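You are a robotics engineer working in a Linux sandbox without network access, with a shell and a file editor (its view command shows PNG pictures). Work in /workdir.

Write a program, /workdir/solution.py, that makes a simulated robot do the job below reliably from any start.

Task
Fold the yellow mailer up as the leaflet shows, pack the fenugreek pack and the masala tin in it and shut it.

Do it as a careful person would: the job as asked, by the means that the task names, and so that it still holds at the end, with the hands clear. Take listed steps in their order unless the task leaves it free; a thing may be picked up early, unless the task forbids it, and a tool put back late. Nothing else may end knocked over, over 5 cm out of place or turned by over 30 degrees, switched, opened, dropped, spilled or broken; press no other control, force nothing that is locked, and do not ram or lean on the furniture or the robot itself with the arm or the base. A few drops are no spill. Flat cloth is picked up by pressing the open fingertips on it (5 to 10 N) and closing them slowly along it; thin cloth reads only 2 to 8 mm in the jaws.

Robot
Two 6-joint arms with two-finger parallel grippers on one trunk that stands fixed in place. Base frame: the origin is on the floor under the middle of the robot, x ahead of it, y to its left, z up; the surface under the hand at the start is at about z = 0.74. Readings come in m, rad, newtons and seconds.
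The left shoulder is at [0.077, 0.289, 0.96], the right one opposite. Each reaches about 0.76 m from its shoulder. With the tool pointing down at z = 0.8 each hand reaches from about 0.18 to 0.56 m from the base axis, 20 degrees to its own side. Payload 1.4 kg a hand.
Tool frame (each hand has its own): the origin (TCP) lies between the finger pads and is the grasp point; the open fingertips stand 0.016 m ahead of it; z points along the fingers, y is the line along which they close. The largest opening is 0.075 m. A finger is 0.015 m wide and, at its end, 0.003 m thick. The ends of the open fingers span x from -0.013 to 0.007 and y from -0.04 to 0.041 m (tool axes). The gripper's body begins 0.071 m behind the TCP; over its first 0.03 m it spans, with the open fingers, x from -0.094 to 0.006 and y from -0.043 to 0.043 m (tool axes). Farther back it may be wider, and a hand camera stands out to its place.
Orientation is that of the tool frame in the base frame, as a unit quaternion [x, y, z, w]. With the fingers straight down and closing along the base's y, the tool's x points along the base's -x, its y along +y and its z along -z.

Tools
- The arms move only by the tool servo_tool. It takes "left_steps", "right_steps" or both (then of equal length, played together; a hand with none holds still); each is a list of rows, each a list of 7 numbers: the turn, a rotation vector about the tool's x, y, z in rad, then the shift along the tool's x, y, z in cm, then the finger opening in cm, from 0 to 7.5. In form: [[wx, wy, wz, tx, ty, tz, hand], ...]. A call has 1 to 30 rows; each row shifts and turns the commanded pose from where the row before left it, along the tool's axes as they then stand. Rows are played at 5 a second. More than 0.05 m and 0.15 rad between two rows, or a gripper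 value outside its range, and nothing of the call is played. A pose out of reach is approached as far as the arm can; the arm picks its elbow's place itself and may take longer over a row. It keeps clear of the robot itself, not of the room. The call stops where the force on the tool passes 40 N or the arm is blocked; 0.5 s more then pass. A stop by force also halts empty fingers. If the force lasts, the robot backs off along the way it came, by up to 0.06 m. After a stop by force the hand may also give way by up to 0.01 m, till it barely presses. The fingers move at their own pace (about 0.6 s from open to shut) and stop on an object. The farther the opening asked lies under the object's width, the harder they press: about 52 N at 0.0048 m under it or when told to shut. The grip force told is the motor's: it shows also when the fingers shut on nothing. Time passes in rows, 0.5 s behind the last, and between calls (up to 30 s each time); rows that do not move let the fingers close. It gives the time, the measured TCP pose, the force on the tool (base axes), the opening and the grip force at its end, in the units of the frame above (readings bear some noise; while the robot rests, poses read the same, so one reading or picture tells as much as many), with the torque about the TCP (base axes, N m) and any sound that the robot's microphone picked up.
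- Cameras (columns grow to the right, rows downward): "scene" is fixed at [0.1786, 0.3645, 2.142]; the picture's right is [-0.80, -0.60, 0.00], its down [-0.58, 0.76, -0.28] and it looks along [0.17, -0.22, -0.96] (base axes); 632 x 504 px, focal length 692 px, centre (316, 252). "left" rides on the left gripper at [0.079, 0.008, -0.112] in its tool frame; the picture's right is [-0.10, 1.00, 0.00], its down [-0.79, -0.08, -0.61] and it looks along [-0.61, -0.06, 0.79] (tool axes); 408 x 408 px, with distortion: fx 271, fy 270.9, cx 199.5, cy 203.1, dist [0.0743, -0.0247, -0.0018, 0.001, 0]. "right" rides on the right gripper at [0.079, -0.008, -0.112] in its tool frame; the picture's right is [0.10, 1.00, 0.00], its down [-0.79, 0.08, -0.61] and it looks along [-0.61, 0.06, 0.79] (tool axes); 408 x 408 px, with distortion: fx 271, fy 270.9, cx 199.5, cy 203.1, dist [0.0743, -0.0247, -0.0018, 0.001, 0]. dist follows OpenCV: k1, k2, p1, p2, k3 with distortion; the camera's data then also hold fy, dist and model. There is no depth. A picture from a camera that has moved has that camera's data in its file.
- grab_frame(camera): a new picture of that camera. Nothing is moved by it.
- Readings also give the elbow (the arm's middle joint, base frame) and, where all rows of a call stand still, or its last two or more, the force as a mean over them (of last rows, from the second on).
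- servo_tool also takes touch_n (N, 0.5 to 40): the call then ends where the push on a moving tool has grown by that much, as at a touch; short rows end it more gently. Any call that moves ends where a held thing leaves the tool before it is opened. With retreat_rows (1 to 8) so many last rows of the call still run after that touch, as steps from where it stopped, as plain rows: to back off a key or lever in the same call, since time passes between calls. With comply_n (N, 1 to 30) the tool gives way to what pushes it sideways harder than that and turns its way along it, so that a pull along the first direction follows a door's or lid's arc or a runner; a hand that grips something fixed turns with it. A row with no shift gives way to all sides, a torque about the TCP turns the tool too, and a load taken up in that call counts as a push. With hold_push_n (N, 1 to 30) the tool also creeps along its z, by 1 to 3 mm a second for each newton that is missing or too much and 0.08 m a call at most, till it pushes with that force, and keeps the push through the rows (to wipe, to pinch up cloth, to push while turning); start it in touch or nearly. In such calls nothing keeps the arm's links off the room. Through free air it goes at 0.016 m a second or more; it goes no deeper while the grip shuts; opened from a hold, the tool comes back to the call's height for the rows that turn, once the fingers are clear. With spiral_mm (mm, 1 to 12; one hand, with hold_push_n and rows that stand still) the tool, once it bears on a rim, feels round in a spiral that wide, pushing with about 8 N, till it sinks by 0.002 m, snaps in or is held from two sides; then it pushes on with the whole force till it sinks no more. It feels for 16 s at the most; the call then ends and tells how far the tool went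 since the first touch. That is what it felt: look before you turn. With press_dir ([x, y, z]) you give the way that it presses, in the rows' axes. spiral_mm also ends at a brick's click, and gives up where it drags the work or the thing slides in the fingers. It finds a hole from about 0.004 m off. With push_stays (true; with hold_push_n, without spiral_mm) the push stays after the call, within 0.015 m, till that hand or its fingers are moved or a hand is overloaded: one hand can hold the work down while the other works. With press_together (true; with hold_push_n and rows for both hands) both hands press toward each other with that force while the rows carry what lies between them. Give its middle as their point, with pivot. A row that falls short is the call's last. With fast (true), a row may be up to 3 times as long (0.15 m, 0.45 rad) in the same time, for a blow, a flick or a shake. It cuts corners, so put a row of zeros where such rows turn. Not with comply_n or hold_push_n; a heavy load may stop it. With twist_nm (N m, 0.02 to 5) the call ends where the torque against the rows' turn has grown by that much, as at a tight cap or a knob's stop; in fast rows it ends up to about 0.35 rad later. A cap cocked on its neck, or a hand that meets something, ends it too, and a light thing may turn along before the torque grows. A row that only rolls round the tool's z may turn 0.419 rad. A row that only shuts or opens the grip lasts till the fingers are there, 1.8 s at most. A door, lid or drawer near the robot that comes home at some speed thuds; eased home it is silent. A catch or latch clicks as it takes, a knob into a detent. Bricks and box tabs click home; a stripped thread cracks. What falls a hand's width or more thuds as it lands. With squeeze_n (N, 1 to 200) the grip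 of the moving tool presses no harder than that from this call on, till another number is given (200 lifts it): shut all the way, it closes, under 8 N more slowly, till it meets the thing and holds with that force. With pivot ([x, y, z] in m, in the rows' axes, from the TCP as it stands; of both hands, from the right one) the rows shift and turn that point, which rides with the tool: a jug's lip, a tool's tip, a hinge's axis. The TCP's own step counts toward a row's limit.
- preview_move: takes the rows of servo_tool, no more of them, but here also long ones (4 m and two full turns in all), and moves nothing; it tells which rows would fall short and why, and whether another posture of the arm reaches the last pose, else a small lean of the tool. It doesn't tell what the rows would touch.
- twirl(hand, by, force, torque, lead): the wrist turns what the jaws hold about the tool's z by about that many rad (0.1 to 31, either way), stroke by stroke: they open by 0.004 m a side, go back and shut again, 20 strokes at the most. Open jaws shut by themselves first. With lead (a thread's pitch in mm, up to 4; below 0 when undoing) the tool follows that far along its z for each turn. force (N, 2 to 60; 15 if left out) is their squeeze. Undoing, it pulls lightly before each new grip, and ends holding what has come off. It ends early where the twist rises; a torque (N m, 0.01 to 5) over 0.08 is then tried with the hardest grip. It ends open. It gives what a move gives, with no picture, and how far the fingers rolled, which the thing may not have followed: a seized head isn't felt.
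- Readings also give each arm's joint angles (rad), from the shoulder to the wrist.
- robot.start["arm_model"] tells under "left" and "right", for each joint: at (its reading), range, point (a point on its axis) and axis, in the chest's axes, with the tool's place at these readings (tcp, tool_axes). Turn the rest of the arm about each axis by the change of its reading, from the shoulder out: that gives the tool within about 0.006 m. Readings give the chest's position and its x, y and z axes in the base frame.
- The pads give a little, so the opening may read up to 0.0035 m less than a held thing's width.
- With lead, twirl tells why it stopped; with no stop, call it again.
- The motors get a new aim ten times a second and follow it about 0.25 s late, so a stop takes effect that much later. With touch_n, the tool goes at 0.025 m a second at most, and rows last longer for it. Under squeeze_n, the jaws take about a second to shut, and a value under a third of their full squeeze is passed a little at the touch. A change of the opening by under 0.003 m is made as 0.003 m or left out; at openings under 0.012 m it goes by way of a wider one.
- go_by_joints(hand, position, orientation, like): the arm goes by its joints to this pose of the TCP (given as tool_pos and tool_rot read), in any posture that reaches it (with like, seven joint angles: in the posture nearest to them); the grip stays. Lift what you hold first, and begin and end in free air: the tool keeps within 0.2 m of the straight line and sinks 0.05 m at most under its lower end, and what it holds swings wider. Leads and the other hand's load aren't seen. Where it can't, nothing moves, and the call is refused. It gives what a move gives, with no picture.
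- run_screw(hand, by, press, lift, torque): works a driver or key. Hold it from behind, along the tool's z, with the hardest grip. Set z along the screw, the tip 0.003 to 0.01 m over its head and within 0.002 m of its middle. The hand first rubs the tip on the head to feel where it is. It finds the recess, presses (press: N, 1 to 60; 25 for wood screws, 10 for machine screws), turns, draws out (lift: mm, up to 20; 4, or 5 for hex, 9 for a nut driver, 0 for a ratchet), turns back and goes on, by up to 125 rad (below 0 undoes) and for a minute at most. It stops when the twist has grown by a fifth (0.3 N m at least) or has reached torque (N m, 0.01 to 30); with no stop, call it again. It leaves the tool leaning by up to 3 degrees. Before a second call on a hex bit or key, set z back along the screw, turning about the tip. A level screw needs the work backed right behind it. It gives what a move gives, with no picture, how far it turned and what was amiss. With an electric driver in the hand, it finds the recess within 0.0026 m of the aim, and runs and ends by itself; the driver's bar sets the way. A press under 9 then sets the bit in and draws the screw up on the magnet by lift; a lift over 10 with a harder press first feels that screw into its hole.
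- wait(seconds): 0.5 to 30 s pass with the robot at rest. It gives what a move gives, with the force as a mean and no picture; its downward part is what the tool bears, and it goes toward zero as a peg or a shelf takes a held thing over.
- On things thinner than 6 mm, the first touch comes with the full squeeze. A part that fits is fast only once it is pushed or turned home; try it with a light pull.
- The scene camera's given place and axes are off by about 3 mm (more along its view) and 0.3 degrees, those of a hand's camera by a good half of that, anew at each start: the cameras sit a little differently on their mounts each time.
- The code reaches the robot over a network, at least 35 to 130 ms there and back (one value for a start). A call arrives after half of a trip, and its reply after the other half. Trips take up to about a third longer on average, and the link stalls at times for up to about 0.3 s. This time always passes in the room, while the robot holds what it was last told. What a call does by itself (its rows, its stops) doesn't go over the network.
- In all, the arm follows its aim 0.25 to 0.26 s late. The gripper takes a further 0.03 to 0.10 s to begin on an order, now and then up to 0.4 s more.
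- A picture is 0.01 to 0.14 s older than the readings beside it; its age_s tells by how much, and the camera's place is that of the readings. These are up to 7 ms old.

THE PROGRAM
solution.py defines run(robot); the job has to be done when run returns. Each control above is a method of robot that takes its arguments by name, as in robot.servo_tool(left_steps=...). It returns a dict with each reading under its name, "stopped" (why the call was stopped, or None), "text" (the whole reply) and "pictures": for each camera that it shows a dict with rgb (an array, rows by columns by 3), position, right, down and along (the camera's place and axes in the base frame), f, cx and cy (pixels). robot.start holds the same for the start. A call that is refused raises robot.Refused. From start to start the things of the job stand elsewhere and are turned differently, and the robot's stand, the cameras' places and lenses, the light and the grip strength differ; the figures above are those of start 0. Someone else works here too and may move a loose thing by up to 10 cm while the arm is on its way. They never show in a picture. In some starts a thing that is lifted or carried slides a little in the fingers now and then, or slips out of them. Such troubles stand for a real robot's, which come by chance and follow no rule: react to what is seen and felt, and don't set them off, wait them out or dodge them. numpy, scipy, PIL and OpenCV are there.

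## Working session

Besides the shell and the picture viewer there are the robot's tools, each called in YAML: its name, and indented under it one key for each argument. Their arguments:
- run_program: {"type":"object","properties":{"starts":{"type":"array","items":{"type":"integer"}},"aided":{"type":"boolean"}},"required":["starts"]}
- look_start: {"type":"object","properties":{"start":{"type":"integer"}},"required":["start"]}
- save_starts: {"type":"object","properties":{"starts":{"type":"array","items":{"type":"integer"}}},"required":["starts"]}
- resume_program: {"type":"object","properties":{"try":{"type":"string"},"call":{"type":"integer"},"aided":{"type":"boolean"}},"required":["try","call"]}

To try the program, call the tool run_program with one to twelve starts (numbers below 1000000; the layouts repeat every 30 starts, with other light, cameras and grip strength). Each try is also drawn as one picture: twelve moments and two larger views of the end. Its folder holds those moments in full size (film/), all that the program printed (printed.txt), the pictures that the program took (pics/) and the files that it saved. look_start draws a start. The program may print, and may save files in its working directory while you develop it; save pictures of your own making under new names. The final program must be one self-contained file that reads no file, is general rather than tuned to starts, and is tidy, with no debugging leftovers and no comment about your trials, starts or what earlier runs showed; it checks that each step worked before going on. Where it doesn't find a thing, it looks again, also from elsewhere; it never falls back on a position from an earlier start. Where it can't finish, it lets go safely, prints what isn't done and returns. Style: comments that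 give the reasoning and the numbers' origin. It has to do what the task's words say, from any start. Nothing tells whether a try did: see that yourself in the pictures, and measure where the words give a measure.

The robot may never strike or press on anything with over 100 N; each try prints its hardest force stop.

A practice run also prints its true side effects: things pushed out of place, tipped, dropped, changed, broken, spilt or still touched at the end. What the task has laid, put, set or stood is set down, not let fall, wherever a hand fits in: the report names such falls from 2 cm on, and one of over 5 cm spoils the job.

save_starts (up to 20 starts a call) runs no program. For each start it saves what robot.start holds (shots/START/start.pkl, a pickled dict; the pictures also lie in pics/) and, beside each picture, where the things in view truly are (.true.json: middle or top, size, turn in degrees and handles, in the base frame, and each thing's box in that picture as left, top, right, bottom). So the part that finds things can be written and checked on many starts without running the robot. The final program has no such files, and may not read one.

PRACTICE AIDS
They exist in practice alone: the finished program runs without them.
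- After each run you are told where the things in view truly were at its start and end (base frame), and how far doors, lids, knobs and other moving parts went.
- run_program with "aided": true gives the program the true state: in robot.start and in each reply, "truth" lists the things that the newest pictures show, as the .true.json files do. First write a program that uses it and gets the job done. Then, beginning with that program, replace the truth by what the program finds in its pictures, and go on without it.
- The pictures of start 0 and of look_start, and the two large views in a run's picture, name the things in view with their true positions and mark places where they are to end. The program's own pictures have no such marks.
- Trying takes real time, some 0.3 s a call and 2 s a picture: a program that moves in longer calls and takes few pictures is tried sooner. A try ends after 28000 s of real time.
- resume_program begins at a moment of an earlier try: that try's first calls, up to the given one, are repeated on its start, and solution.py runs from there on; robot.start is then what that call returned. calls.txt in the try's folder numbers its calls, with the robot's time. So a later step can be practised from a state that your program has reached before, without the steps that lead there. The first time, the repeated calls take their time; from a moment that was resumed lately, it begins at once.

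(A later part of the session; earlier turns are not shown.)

View /workdir/v/a.png

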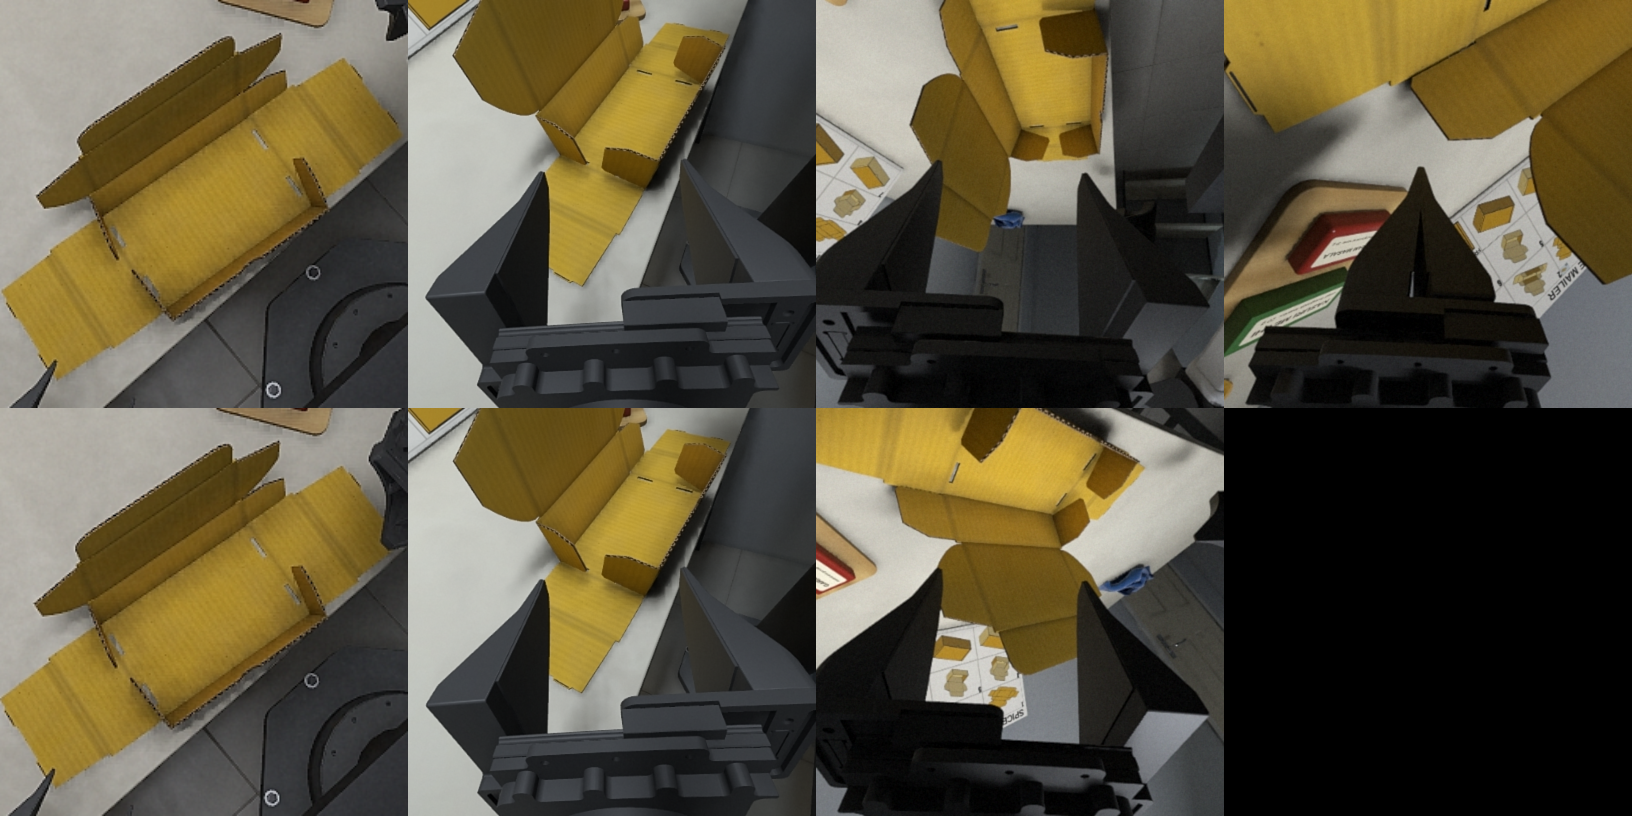

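```bash
cd /workdir; wc -l src/*.py dev/*.py; cat src/a_geometry.py
```

```text
   299 src/a_geometry.py
   364 src/b_ways.py
   277 src/c_motion.py
   338 src/d_sight.py
   522 src/e_job.py
    39 dev/base0.py
    10 dev/brief.py
    19 dev/cal.py
    96 dev/card.py
   121 dev/d_aid.py
    18 dev/dry.py
    26 dev/e1.py
     9 dev/e2.py
    20 dev/e3.py
     5 dev/ed.py
    12 dev/f1.py
    43 dev/feas.py
    29 dev/fita.py
    30 dev/fitc.py
    24 dev/fitc2.py
    13 dev/fitc3.py
    14 dev/fitk.py
   140 dev/geo.py
    36 dev/kin0.py
    26 dev/lab.py
    14 dev/lay.py
    22 dev/maps.py
    19 dev/ov.py
    28 dev/prim.py
    67 dev/rig1.py
    93 dev/rig2.py
   110 dev/rig3.py
   159 dev/rig4.py
   170 dev/rig5.py
    23 dev/sets.py
    23 dev/show.py
     6 dev/t.py
    11 dev/top.py
    59 dev/vis0.py
     3 dev/x.py
    22 dev/x_main.py
    63 dev/x_roll.py
     5 dev/z_run.py
  3427 total
from contextlib import suppress

import cv2
import numpy as np
from scipy.linalg import block_diag
from scipy.optimize import least_squares
from scipy.spatial import cKDTree
from scipy.spatial.transform import Rotation

LEFT, RIGHT = 'left', 'right'
SIDES = (LEFT, RIGHT)
SIGN = {LEFT: -1, RIGHT: 1}
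X, Y, Z = np.eye(3)
TABLE = 740.0
HALF = 1.5


# ---------------------------------------------------------------- frames
def unit(v):
    v = np.asarray(v, float)
    return v / np.maximum(np.linalg.norm(v, axis=-1, keepdims=True), 1e-12)


def cos(degrees):
    return np.cos(np.radians(degrees))


def sin(degrees):
    return np.sin(np.radians(degrees))


def frame(axes=np.eye(3), origin=(0, 0, 0)):
    axes, origin = np.asarray(axes, float), np.asarray(origin, float)
    pose = np.zeros(np.broadcast_shapes(axes.shape[:-2], origin.shape[:-1]) + (4, 4))
    pose[..., :3, :3], pose[..., :3, 3], pose[..., 3, 3] = axes, origin, 1
    return pose


def shift(by):
    return frame(origin=by)


def spin(axis, radians):
    """Rotation matrices about one unit axis."""
    k = np.cross(np.eye(3), axis)
    a = np.asarray(radians, float)[..., None, None]
    return np.eye(3) + np.sin(a) * k + (1 - np.cos(a)) * (k @ k)


def turn(axis, degrees, about=(0, 0, 0)):
    return shift(about) @ frame(spin(axis, np.radians(degrees))) @ shift(-np.asarray(about, float))


def from_rotvec(v):
    return spin(unit(v), np.linalg.norm(v))


def to_rotvec(axes):
    return Rotation.from_matrix(axes).as_rotvec()


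def moved(pose, points):
    points = np.asarray(points, float)
    if points.ndim == 1:
        return pose[..., :3, :3] @ points + pose[..., :3, 3]
    return points @ np.swapaxes(pose[..., :3, :3], -1, -2) + pose[..., None, :3, 3]


def inverse(pose):
    back = np.swapaxes(pose[..., :3, :3], -1, -2)
    return frame(back, -(back @ pose[..., :3, 3:])[..., 0])


def lying(x, y, yaw):
    """Frame of something that lies on the table, at the middle of the card's thickness."""
    x, y, yaw = np.broadcast_arrays(x, y, yaw)
    return frame(spin(Z, np.radians(yaw)), np.stack([x, y, np.full(x.shape, TABLE + HALF)], -1))


def place_of(pose):
    return np.array([pose[0, 3], pose[1, 3], np.degrees(np.arctan2(pose[1, 0], pose[0, 0]))])


# ---------------------------------------------------------------- the arms
ROOT = {LEFT: np.array([60., 300, 960]), RIGHT: np.array([60., -300, 960])}
LINKS = np.array([(20, 0, 0), (0, 0, 264), (-60, 0, 245), (0, 0, 74.)])
WRIST = np.array([-44, 0, -166.3])
MOTOR = np.array([-66., 0, 0])
LOW = np.array([-2.58, -1.536, 0.35, -1.536, -1.536, -2.06])
HIGH = np.array([2.58, 2.06, 3.054, 1.536, 1.536, 2.06])
STIFFNESS = np.array([80, 80, 80, 10, 10, 10.])


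def joints_of(side, reading):
    q, sign = reading[side + '_joint angles'], 1 if side == RIGHT else -1
    return np.array([sign * q[0], q[1], q[3], q[4], sign * (q[5] - np.pi / 2), sign * q[6]])


def forward(side, q):
    """Tool pose and the five points shoulder, elbow, forearm's end, wrist, wrist motor."""
    heading = spin(Z, q[..., 0])
    points = [ROOT[side] + heading @ LINKS[0]]
    for i in (1, 2, 3):
        axes = heading @ spin(Y, q[..., 1:i + 1].sum(-1))
        points.append(points[-1] + axes @ LINKS[i])
    points.append(points[-1] + axes @ MOTOR)
    axes = axes @ spin(X, q[..., 4]) @ spin(Z, q[..., 5])
    return frame(axes, points[3] - axes @ WRIST), np.stack(points, -2)


def backward(side, pose):
    """Joint angles for tool poses, and how far (rad) they stay inside the joints' ranges."""
    x, y, z = np.moveaxis(moved(pose, WRIST) - ROOT[side], -1, 0)
    heading = np.arctan2(y, x)
    m = spin(Z, -heading) @ pose[..., :3, :3]
    dip = np.arctan2(m[..., 0, 2], m[..., 2, 2]) % (2 * np.pi)
    out, up = np.hypot(x, y) - LINKS[0, 0] - LINKS[3, 2] * np.sin(dip), z - LINKS[3, 2] * np.cos(dip)
    upper, fore = np.linalg.norm(LINKS[1:3], axis=1)
    bend = np.arccos(np.clip((out ** 2 + up ** 2 - upper ** 2 - fore ** 2) / (2 * upper * fore), -1, 1))
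    shoulder = np.arctan2(out, up) - np.arctan2(fore * np.sin(bend), upper + fore * np.cos(bend))
    elbow = bend - np.arctan2(LINKS[2, 0], LINKS[2, 2])
    q = np.stack([heading, shoulder, elbow, dip - shoulder - elbow, -np.arcsin(np.clip(m[..., 1, 2], -1, 1)),
                  np.arctan2(m[..., 1, 0], m[..., 1, 1])], -1)
    return q, np.minimum(q - LOW, HIGH - q).min(-1)


def hinges(side, q):
    """The joints' axes and a point on each."""
    pose, at = forward(side, q)
    heading = spin(Z, q[..., 0])
    bend, swing = heading[..., 1], (heading @ spin(Y, q[..., 1:4].sum(-1)))[..., 0]
    return (np.stack([heading[..., 2], bend, bend, bend, swing, pose[..., :3, 2]], -2),
            np.concatenate([0 * at[..., :1, :] + ROOT[side], at[..., (0, 1, 2, 3, 3), :]], -2))


def levers(side, q, point):
    """Motion (m per rad) of a point of the tool for each joint."""
    axes, anchors = hinges(side, q)
    return np.cross(axes, moved(forward(side, q)[0], point)[..., None, :] - anchors) / 1000


def softness(side, q):
    """How far (degrees per N) the hand tips over when its fingertips press down."""
    pose, at = forward(side, q)
    arms = (moved(pose, TIP)[..., None, :] - at) @ spin(Z, q[..., 0])
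    ahead = (arms[..., :3, 0] / STIFFNESS[1:4]).sum(-1)
    aside = arms[..., 3, 1] * np.cos(q[..., 1:4].sum(-1)) / STIFFNESS[4]
    return np.degrees(np.hypot(ahead, aside) / 1000)


# ---------------------------------------------------------------- the hand's shape
TIP = np.array([2., 0, 16])
FINGER = np.array([(-60, -80, 24), (-43, -46, 17), (-19, -30, 7.5), (4, -13, 3.5), (16, -2, 3.)])
FINGER_BACK = 7.0
LINK = 42
BLOCKS = np.array([[(-94, -45, -101), (8, 45, -60)], [(68, -24, -136), (100, 24, -104)],
                   [(-14, -8, -130), (70, 8, -115)], [(-76, -32, -198), (-12, 32, -100)]], float)
BONES = np.array([np.interp(np.r_[0:1:6j, 1.2:2:6j, 2.33:4:6j], range(5), one) for one in np.eye(5)]).T


def lattice(low, high, step):
    axes = [np.linspace(a, b, int(np.ceil((b - a) / step)) + 1) for a, b in zip(low, high)]
    return np.stack(np.meshgrid(*axes), -1).reshape(-1, len(axes))


CORNERS = np.vstack([lattice(a, b, 999) for a, b in BLOCKS])
BULK = np.vstack([lattice(a, b, 34) for a, b in BLOCKS])


def finger_points(opening):
    return np.array([(x, s * (opening / 2 + y), z) for s in (1, -1) for z, edge, thick in FINGER
                     for x in (edge, FINGER_BACK) for y in (0, thick)])


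HULL = np.vstack([CORNERS, finger_points(50)[1::2]])


def finger_gap(points, opening):
    """Distance of points (tool axes) from the fingers, never overrated."""
    x, y, z = np.moveaxis(points, -1, 0)
    out = abs(y) - opening / 2
    edge, thick = np.interp(z, FINGER[:, 0], FINGER[:, 1]), np.interp(z, FINGER[:, 0], FINGER[:, 2])
    return np.maximum.reduce([z - FINGER[-1, 0], FINGER[0, 0] - z, x - FINGER_BACK, 0.75 * (edge - x),
                              -out, out - thick])


def body_gap(points):
    x, y, z = np.moveaxis(points, -1, 0)
    return np.minimum.reduce([np.maximum(np.maximum(abs(x - c[0]) - h[0], abs(y - c[1]) - h[1]), abs(z - c[2]) - h[2])
                              for c, h in zip(BLOCKS.mean(1), (BLOCKS[:, 1] - BLOCKS[:, 0]) / 2)])


def bones(points):
    """Points along upper arm (6), forearm (6), wrist (3) and wrist motor (3)."""
    return BONES @ points


GUARDED = np.vstack([CORNERS, finger_points(75).reshape(2, len(FINGER), 4, 3)[:, (0, -1), 1::2].reshape(-1, 3)])


def trunk_gap(pose):
    """Room between the hand and where it may not go: the robot's stand and the arms' feet, which the robot refuses
    to come within 22 mm of, and the room's side walls."""
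    x, y, z = np.moveaxis(moved(pose, GUARDED), -1, 0)
    stand = np.linalg.norm(np.maximum([x - 146, abs(y) - 426, z - 851], 0), axis=0)
    foot = np.linalg.norm([x - 60, abs(y) - 300, np.maximum(z - 980, 0)], axis=0) - 51
    return np.minimum.reduce([stand - 22, foot - 22, x - 40, y + 570, 720 - y]).min(-1)


# ---------------------------------------------------------------- the blank
def mirrored(half):
    return half + [(-u, v) for u, v in half[::-1]]


def blank():
    """name: (parent, point on the crease, direction away from the crease, outline)."""
    panels = {'floor': (None, (0, 61.5), (0, -1), mirrored([(103.2, -61.5), (103.2, 61.5)])),
              'front wall': ('floor', (0, -61.5), (0, -1), mirrored([(100, -61.5), (100, -124.5)])),
              'back wall': ('floor', (0, 61.5), (0, 1), mirrored([(100, 61.5), (100, 125)])),
              'lid': ('back wall', (0, 125), (0, 1), mirrored([(92, 125), (92, 243)])),
              'flap': ('lid', (0, 243), (0, 1), mirrored([(87, 243), (87, 280), (81, 294), (67, 300)]))}
    ear = [(100, 66), (153, 66), (157, 70), (157, 106), (133, 119), (100, 122)]
    for side, s in ((LEFT, -1), (RIGHT, 1)):
        for name, parent, outline in (
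                ('front ear', 'front wall', [(u, -v) for u, v in ear]),
                ('back ear', 'back wall', ear),
                ('outer wall', 'floor', [(103.2, -61.5), (166.3, -61.5), (166.3, 61.5), (103.2, 61.5)]),
                ('wall top', side + ' outer wall', [(166.3, -58.5), (173, -58.5), (173, 58.5), (166.3, 58.5)]),
                ('inner wall', side + ' wall top', [(173, -58.5), (235, -56), (235, 56), (173, 58.5)]),
                ('wing', 'lid', [(92, 125), (110, 135), (130, 156), (146, 180), (146, 217), (92, 236)])):
            panels[side + ' ' + name] = (parent, (s * outline[0][0], 0), (s, 0), [(s * u, v) for u, v in outline])
    return panels


def anticlockwise(outline):
    p = np.array(outline, float)
    q = np.roll(p, -1, 0)
    return p if (p[:, 0] * q[:, 1] - p[:, 1] * q[:, 0]).sum() > 0 else p[::-1]


PANELS = blank()
NAMES = list(PANELS)
INDEX = {name: i for i, name in enumerate(NAMES)}
OUTLINE = {name: anticlockwise(panel[3]) for name, panel in PANELS.items()}
OUTWARD = {name: unit(np.roll(p, -1, 0) - p)[:, ::-1] * (1, -1) for name, p in OUTLINE.items()}


def flat(p):
    p = np.asarray(p, float)
    return np.concatenate([p, np.zeros(p.shape[:-1] + (1,))], -1)


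def crease(name):
    """A point on a panel's crease, the direction away from it and the axis it folds up about."""
    point, out = flat(PANELS[name][1]), flat(PANELS[name][2])
    return point, out, np.cross(out, Z)


def outside(name, p):
    """How far points of the flat blank lie outside a panel (below 0: inside)."""
    return (p[..., :2] @ OUTWARD[name].T - (OUTWARD[name] * OUTLINE[name]).sum(1)).max(-1)


def folded(angles):
    """Every panel's frame in the box's."""
    poses = []
    for name in NAMES:
        point, _, axis = crease(name)
        poses.append((poses[INDEX[PANELS[name][0]]] if poses else np.eye(4)) @ turn(axis, angles.get(name, 0), point))
    return np.array(poses)


def rim(outline, step):
    """Points along an outline and its outward normals there."""
    points, normals = [], []
    for a, b in zip(outline, np.roll(outline, -1, 0)):
        count = int(np.ceil(np.linalg.norm(b - a) / step))
        points += [a + (b - a) * (i + 0.5) / count for i in range(count)]
        normals += [unit(b - a)[::-1] * (1, -1)] * count
    return flat(points), flat(normals)


def dots(name):
    inner = lattice(OUTLINE[name].min(0), OUTLINE[name].max(0), 15)
    return np.vstack([flat(OUTLINE[name]), rim(OUTLINE[name], 8)[0], flat(inner[outside(name, inner) < -5])])


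DOTS = np.vstack([dots(name) for name in NAMES])
DOT_PANEL = np.concatenate([np.full(len(dots(name)), i) for i, name in enumerate(NAMES)])


def carried(poses, panels, points):
    return (poses[panels, :3, :3] @ points[..., None])[..., 0] + poses[panels, :3, 3]


def cloud(angles):
    return carried(folded(angles), DOT_PANEL, DOTS)
```

```bash
cd /workdir; cat src/d_sight.py
```

```text
# ---------------------------------------------------------------- pictures
def project(picture, local):
    """Pixels of points given in the camera's axes."""
    x, y = np.moveaxis(local[..., :2] / np.maximum(local[..., 2:], 1e-3), -1, 0)
    if picture.get('dist') is not None:
        k1, k2, p1, p2, k3 = picture['dist']
        r2 = np.minimum(x * x + y * y, 1.6)
        gain = 1 + k1 * r2 + k2 * r2 ** 2 + k3 * r2 ** 3
        x, y = x * gain + 2 * p1 * x * y + p2 * (r2 + 2 * x * x), y * gain + p1 * (r2 + 2 * y * y) + 2 * p2 * x * y
    return np.stack([picture['f'] * x + picture['cx'], picture.get('fy', picture['f']) * y + picture['cy']], -1)


def sample(image, pixels):
    pixels = np.asarray(pixels, np.float32).reshape(-1, pixels.shape[-2], 2)
    return cv2.remap(image, pixels, None, cv2.INTER_LINEAR)


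def disc(radius):
    return cv2.getStructuringElement(cv2.MORPH_ELLIPSE, (2 * radius + 1,) * 2)


def camera_pose(picture):
    axes = Rotation.from_matrix(np.array([picture[key] for key in ('right', 'down', 'along')]).T).as_matrix()
    return frame(axes, np.array(picture['position']) * 1000)


def hand_parts(opening):
    """Convex pieces of the hand, each as its corners."""
    sections = finger_points(opening).reshape(2, len(FINGER), 4, 3)
    return [finger[i:i + 2].reshape(-1, 3) for finger in sections for i in range(len(FINGER) - 1)] \
        + list(CORNERS.reshape(len(BLOCKS), 8, 3))


class View:
    """A picture with its camera's pose; seen is 1 where neither arm is in the way."""

    def __init__(self, picture, hands, rider=None):
        self.picture, self.pose, self.rider = picture, camera_pose(picture), rider
        if rider:
            self.pose = rider.pose() @ shift(rider.seat) @ inverse(rider.read_pose) @ self.pose
        self.colour = cv2.GaussianBlur(picture['rgb'].astype(np.float32), (0, 0), 0.6)
        red, green, blue = np.moveaxis(self.colour, -1, 0)
        self.yellow = np.clip((np.minimum(red, green * 1.25) - blue) / (np.maximum(red, green) * 0.6 + 90), 0, 1)
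        hidden = np.zeros(red.shape, np.uint8)
        for hand in hands:
            parts = [moved(hand.pose(), part) for part in [hand.load] + hand_parts(hand.width)]
            if hand is rider:
                parts = parts[:-len(BLOCKS) + 1]
                hidden[300:] = 1
            else:
                joints = hand.placed(hand.q)[1]
                ball = unit(lattice(-np.ones(3), np.ones(3), 0.7)) * 55
                parts += [np.vstack([a + ball, b + ball]) for a, b in zip(joints, joints[1:])]
            for part in parts:
                local = moved(inverse(self.pose), part)
                local = local[local[:, 2] > 15]
                if len(local):
                    cv2.fillConvexPoly(hidden, cv2.convexHull(project(picture, local).round().astype(np.int32)), 1)
        self.seen = 1 - cv2.dilate(hidden, disc(7 if rider else 4)).astype(np.float32)
        self.layers = np.dstack([self.yellow, np.log(red + green + 30), self.seen])
        self.pivot = (rider.pose() if rider else self.pose)[:3, 3]
        self.doubt = rider.spread() if rider else np.eye(6) / 1e6

    def pixels(self, points):
        return project(self.picture, moved(inverse(self.pose), points))


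def fingertip(view, near):
    """Pixel of the dark point that juts up into a light patch of the picture, or None."""
    (x, y), zoom = near.round().astype(int), 4
    patch = cv2.resize(view.picture['rgb'][y - 16:y + 24, x - 16:x + 16, :2].mean(-1).astype(np.float32), None,
                       fx=zoom, fy=zoom, interpolation=cv2.INTER_CUBIC)
    dark, light = np.percentile(patch, 3), np.median(patch[:20])
    mask = cv2.morphologyEx((patch < (dark + light) / 2).astype(np.uint8), cv2.MORPH_OPEN, np.ones((7, 7), np.uint8))
    labels = cv2.connectedComponents(mask)[1]
    rows, columns = np.nonzero(labels == np.bincount(labels[-1], minlength=2)[1:].argmax() + 1)
    if light - dark < 50 or not len(rows) or rows.min() < 2:
        return None
    return np.array([x - 16.5 + (columns[rows < rows.min() + 4 * zoom].mean() + 0.5) / zoom, y - 16.5 + rows.min() / zoom])


def seat_of(view):
    """How far a hand's camera sits from its given place (tool axes), by where it sees the open fingertips; or None."""
    hand = view.rider
    mount = inverse(hand.read_pose) @ camera_pose(view.picture)
    tips = np.array([(6.5, s * (hand.width / 2 + 1.5), 15.3) for s in (-1, 1)])

    def pixels(seat):
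        return project(view.picture, moved(inverse(mount), tips - seat))

    found = [fingertip(view, near) for near in pixels(np.zeros(3))]
    if any(one is None for one in found):
        return None
    fit = least_squares(lambda seat: (pixels(seat) - found).ravel(), np.zeros(3))
    return fit.x if abs(fit.fun).max() < 1.2 and abs(fit.x).max() < 7 else None


# ---------------------------------------------------------------- the table
CELL, FIRST_CELL = 4, np.array([100, -700])
CELLS = np.stack(np.meshgrid(np.arange(100, 900, CELL), np.arange(-700, 800, CELL), indexing='ij'), -1)


def from_above(view, image, height=0):
    return sample(image, view.pixels(flat(CELLS) + (TABLE + height) * Z))


def cell_of(points):
    index = np.round((points[..., :2] - FIRST_CELL) / CELL).astype(int)
    return tuple(np.moveaxis(np.clip(index, 0, np.array(CELLS.shape[:2]) - 1), -1, 0))


def footprint(outlines, place, shape=CELLS.shape[:2], first=FIRST_CELL):
    mask = np.zeros(shape, np.uint8)
    for outline in outlines:
        corners = (moved(lying(*place), flat(outline))[:, 1::-1] - first[::-1]) / CELL
        cv2.fillConvexPoly(mask, np.round(corners * 16).astype(np.int32), 1, shift=4)
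    return mask


def best_match(image, outlines, holes, yaws):
    """(score, place) of the shape that is most like 1 in an image from above, with -1 in its holes and around it."""
    half, best = int(np.linalg.norm(np.vstack(outlines), axis=1).max() / CELL) + 5, (-1, None)
    image = np.pad(image, half)
    for yaw in yaws:
        whole, hole = (footprint(shapes, (0, 0, yaw), (2 * half + 1,) * 2, np.full(2, -half * CELL)).astype(np.float32)
                       for shapes in (outlines, holes))
        inner = whole - hole
        around = cv2.dilate(whole, disc(3)) - inner
        pattern = (inner / inner.sum() - around / around.sum()) / 2
        _, score, _, (j, i) = cv2.minMaxLoc(cv2.matchTemplate(image, pattern, cv2.TM_CCORR))
        best = max(best, (score, (*CELLS[i, j], yaw)))
    return best[0], np.array(best[1], float)


def find_blank(view):
    yellow = from_above(view, (view.yellow * 5 - 1.5).clip(-1, 1) * view.seen)
    return best_match(yellow, list(OUTLINE.values()), [], range(-180, 180, 4))


def rectangle(length, width):
    return np.array([(-1, -1), (1, -1), (1, 1), (-1, 1)]) * (length, width) / 2


PACK, TIN = 'fenugreek pack', 'masala tin'
# Length, width and height; the white label's length and width; weights of log red, green and blue that pick out the colour.
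ITEMS = {PACK: ((110, 54, 18), (92, 37), [(-1, 1, 0), (0, 2, -2)]), TIN: ((85, 52, 18), (68, 34), [(1, -2, 1), (1, 0, -1)])}
BOARD = 9


def hue(view, name):
    """1 where a picture has an item's colour, -1 where it has not."""
    shade = np.log(view.colour + 10)
    light = (view.colour.min(-1) > 70) & (view.yellow < 0.2)
    grey = np.median(shade[light], axis=0) if light.any() else 0
    return (((shade - grey) @ np.float32(ITEMS[name][2]).T).min(-1) * 6 - 1).clip(-1, 1)


def find_item(view, name, foot=BOARD):
    size, label, _ = ITEMS[name]
    image = from_above(view, hue(view, name) * view.seen, foot + size[2])
    return best_match(image, [rectangle(*size[:2])], [rectangle(*label)], range(-90, 90, 6))


class Ground:
    """Where the table ends in front, where it is free, and how high the things on it may stand."""

    def __init__(self, view, box, items):
        blank = cv2.dilate(footprint(OUTLINE.values(), place_of(box)), disc(3))
        known = from_above(view, view.seen) > 0.99
        colour = cv2.GaussianBlur(np.log(from_above(view, view.colour) + 10), (0, 0), 1)
        tint = colour - np.median(colour[known & (cv2.dilate(blank, disc(6)) > blank)], axis=0)
        # The bare table changes only slowly in brightness, under soft shadows, and hardly at all in tint.
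        busy = (np.hypot(*np.gradient(colour.mean(-1))) > 0.04) | (np.ptp(tint, axis=-1) > 0.25)
        plain = cv2.morphologyEx((known & ~busy) | blank, cv2.MORPH_OPEN, disc(3))
        labels = cv2.connectedComponents(plain, connectivity=4)[1]
        free = labels == labels[cell_of(box[:3, 3])]
        bright = free & (tint.mean(-1) > -0.4)
        first = bright.argmax(0)
        columns = np.flatnonzero(bright.any(0) & known[np.maximum(first - 5, 0), range(len(first))])
        self.edge = min(np.percentile(np.r_[CELLS[first[columns], 0, 0], box[0, 3]], 30) - 8, box[0, 3] - 90)
        front = CELLS[..., 0] < self.edge + 25
        self.margin = cv2.distanceTransform((free | front).astype(np.uint8), cv2.DIST_L2, 3) * CELL
        things = cv2.morphologyEx((known & busy & ~free & ~front).astype(np.uint8), cv2.MORPH_CLOSE, disc(5))
        # The board with what lies on it stands 27 mm high, cloths and the leaflet's lower part up to 120 mm.
        low = np.min([np.linalg.norm(CELLS - place[:2], axis=-1) for place in items], 0) < 115
        self.height = cv2.dilate(cv2.morphologyEx(things, cv2.MORPH_OPEN, disc(3)) * np.where(low, 28, 120).astype(np.uint8), disc(2))

    def above(self, points):
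        """How far points lie above the things on the table."""
        height = self.height[cell_of(points)]
        return np.where(height > 0, points[..., 2] - TABLE - height, 99)

    def bears(self, box, angles):
        """Whether the box can lie there: its floor on the table and all of it clear of other things."""
        points = moved(box, cloud(angles)[::3])
        corners = moved(box, flat(OUTLINE['floor']))
        return (corners[..., 0].min(-1) > self.edge - 10) & (self.margin[cell_of(points)].min(-1) > 3)


# ---------------------------------------------------------------- fitting the box to pictures
SLOTS = [anticlockwise([(s * 94, t * 18), (s * 100, t * 18), (s * 100, t * 45), (s * 94, t * 45)])[::-1]
         for s in (1, -1) for t in (1, -1)]


def lineage(name):
    return [name] + lineage(PANELS[name][0]) if name else []


def edge_table():
    """Points on the panels' outlines, their outward normals, their panels and the panel joined there (-1: cut edge)."""
    rows = []
    for name, outline in [*OUTLINE.items(), *(('floor', slot) for slot in SLOTS)]:
        for point, normal in zip(*rim(outline, 5)):
            u, v = abs(point[0]), point[1]
            # The thumb notch and the locking tabs are not in the outlines.
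            if (u < 12 and v < -120) or (u > 234 and 16 < abs(v) < 47):
                continue
            joined = [INDEX[to] for to in NAMES if to != name and outside(to, point + normal) < 0]
            rows.append((point, normal, INDEX[name], (joined + [-1])[0] if outline is OUTLINE[name] else -1))
    return [np.array(column) for column in zip(*rows)]


EDGE_POINT, EDGE_NORMAL, EDGE_PANEL, EDGE_JOINED = edge_table()
RIDES_ON = np.array([[to in lineage(name) for to in NAMES] for name in NAMES])
CREASE_POINT, _, CREASE_AXIS = map(np.array, zip(*[crease(name) for name in NAMES]))


def first_hit(panels, eye, rays):
    """For each ray, the panel that it meets first (-1: none) and how far away."""
    far = np.full((len(NAMES) + 1, len(rays)), 1e6, np.float32)
    for i, name in enumerate(NAMES):
        start, way = moved(inverse(panels[i]), eye), rays @ panels[i, :3, :3]
        run = (HALF * np.sign(start[2]) - start[2]) / (way[:, 2] + 1e-9)
        far[i + 1] = np.where((run > 0) & (outside(name, start + way * run[:, None]) < 0), run, 2e6)
    return far.argmin(0) - 1, far.min(0)


class Fit:
    """The box's place, its creases' angles and the errors of the cameras' poses, fitted to the card's edges.
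    x holds them in this order, the errors as a turn (degrees) about each view's pivot and a shift (mm)."""

    def __init__(self, views, place, angles, spreads):
        self.views = views
        self.prior = np.r_[place, [angles.get(name, 0) for name in NAMES], np.zeros(6 * len(views))]
        self.weight = np.linalg.inv(block_diag(np.diag(np.square(spreads) + 1e-6), *(view.doubt for view in views)))
        self.x = self.prior.copy()

    def error(self, k):
        return slice(3 + len(NAMES) + 6 * k, 9 + len(NAMES) + 6 * k)

    def angles(self):
        return dict(zip(NAMES, self.x[3:]))

    def panels(self):
        return lying(*self.x[:3]) @ folded(self.angles())

    def camera(self, k):
        view, error = self.views[k], self.x[self.error(k)]
        return shift(view.pivot + error[3:]) @ frame(from_rotvec(np.radians(error[:3]))) @ shift(-view.pivot) @ view.pose

    def edges(self, k, panels):
        """The edges that a view should show: their panels, their points on the face turned to the camera, the way
        out across them, and whether more card lies beyond."""
        view, camera = self.views[k], self.camera(k)
        eye, normals = camera[:3, 3], panels[:, :3, 2]
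        face = np.sign(((eye - panels[:, :3, 3]) * normals).sum(1))
        spots = EDGE_POINT + np.outer(face[EDGE_PANEL], HALF * Z)
        rays = unit(carried(panels, EDGE_PANEL, spots) - eye)
        local = rays @ camera[:3, :3]
        some = np.flatnonzero((local[:, 2] > 0.55) & (abs((rays * normals[EDGE_PANEL]).sum(1)) > 0.05)
                              & (sample(view.seen, project(view.picture, local)[None])[0] > 0.9))
        rays, own, joined = rays[some], EDGE_PANEL[some], EDGE_JOINED[some]
        outward = (panels[own, :3, :3] @ EDGE_NORMAL[some, :, None])[..., 0]
        across = unit(np.cross(np.cross(normals[own], outward), rays))
        across *= np.sign((across * outward).sum(1, keepdims=True))
        steps = np.array([-0.6, 1.2, 3])[:, None, None] / view.picture['f']
        inner, near, beyond = first_hit(panels, eye, (rays + across * steps).reshape(-1, 3))[0].reshape(3, -1)
        # Between panels that lie nearly parallel there is no step in the shading.
        alike = (beyond >= 0) & (abs((normals[own] * normals[beyond]).sum(1)) > cos(22))
        good = (inner == own) & ((near == beyond) | (near < 0)) & ~alike & ~((joined == beyond) & (joined > own))
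        return own[good], spots[some][good], across[good], beyond[good] >= 0

    def measure(self, k, panels, edges, reach):
        """Where the picture has these edges (pixels outward), how clear they are there (0 to 1), and how many pixels
        a millimetre in each direction makes."""
        view, back, (own, spots, across, inside) = self.views[k], inverse(self.camera(k)), edges
        points = carried(panels, own, spots)
        pixels, *nudged = project(view.picture, moved(back, points + np.vstack([np.zeros(3), np.eye(3)])[:, None]))
        rates = np.stack([one - pixels for one in nudged], 1)
        normal = unit((rates * across[..., None]).sum(1))
        steps = np.arange(-reach - 1.5, reach + 1.6, 0.5)
        yellow, shade, seen = np.moveaxis(sample(view.layers, pixels[:, None] + normal[:, None] * steps[:, None]), -1, 0)
        step = np.where(inside[:, None], abs(shade[:, :-4] - shade[:, 4:]) / 0.12 * (np.maximum(yellow[:, :-4], yellow[:, 4:]) > 0.3),
                        (yellow[:, :-4] - yellow[:, 4:]) / 0.2 * (yellow[:, 4:] < 0.45))
        step *= (seen[:, :-4] > 0.9) & (seen[:, 4:] > 0.9)
        before, here, after, steps = step[:, :-2], step[:, 1:-1], step[:, 2:], steps[3:-3]
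        peaks = np.where((here >= before) & (here >= after), np.minimum(here, 1.5 + 0.1 * here), 0)
        rows, best = np.arange(len(own)), (peaks * np.exp(-0.5 * (steps / reach) ** 2)).argmax(1)
        a, b, c = before[rows, best], here[rows, best], after[rows, best]
        found = steps[best] + 0.5 * np.clip(0.5 * (a - c) / np.minimum(a - 2 * b + c, -1e-6), -1, 1)
        return found, np.clip(peaks[rows, best] * 1.6 - 0.6, 0, 1), (rates * normal[:, None]).sum(-1), points

    def slopes(self, k, panels, own, rate, points):
        """How many pixels outward each edge point moves for each entry of x."""
        slopes, moment = np.zeros((len(own), len(self.x))), np.cross(points, rate)
        hinges, axes = carried(panels, np.arange(len(NAMES)), CREASE_POINT), (panels[:, :3, :3] @ CREASE_AXIS[..., None])[..., 0]
        slopes[:, :2] = rate[:, :2]
        slopes[:, 2] = np.radians(np.cross(points - lying(*self.x[:3])[:3, 3], rate)[:, 2])
        slopes[:, 3:3 + len(NAMES)] = np.radians(moment @ axes.T - rate @ np.cross(axes, hinges).T) * RIDES_ON[own]
        slopes[:, self.error(k)] = -np.c_[np.radians(np.cross(points - self.views[k].pivot, rate)), rate]
        return slopes

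    def refine(self, reaches):
        """Draw the model's edges onto the pictures', searching less far each time."""
        for turn_, reach in enumerate(reaches):
            panels = self.panels()
            if turn_ % 2 == 0:
                shown = [self.edges(k, panels) for k in range(len(self.views))]
            rows = []
            for k, edges in enumerate(shown):
                if len(edges[0]):
                    found, clear, rate, points = self.measure(k, panels, edges, reach)
                    # The card's outline is known to about half a millimetre, a picture's edge to a third of a pixel.
                    noise = np.hypot(max(0.35, reach / 6), np.linalg.norm(rate, axis=1) * 0.5) * np.where(edges[3], 1.5, 1)
                    rows.append((self.slopes(k, panels, edges[0], rate, points), found, clear, noise, np.full(len(found), k), edges[0]))
            if not rows:
                raise Trouble('the box is out of sight')
            slopes, found, clear, noise, self.view_of, self.panel_of = map(np.concatenate, zip(*rows))
            change = np.zeros(len(self.x))
            for slack in (4, 2, 1.5, 1.5):
                # Neighbouring points share their errors, so that some six of them count as one.
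                trust = clear / (1 + ((found - slopes @ change) / noise / slack) ** 2) / noise ** 2 / 6
                self.sureness = slopes.T @ (slopes * trust[:, None]) + self.weight
                change = np.linalg.solve(self.sureness, slopes.T @ (trust * found) + self.weight @ (self.prior - self.x))
            self.x = self.x + change
            self.miss = found - slopes @ change
            self.met = clear * (abs(self.miss) < 1 + 1.5 * noise)
        return self
```

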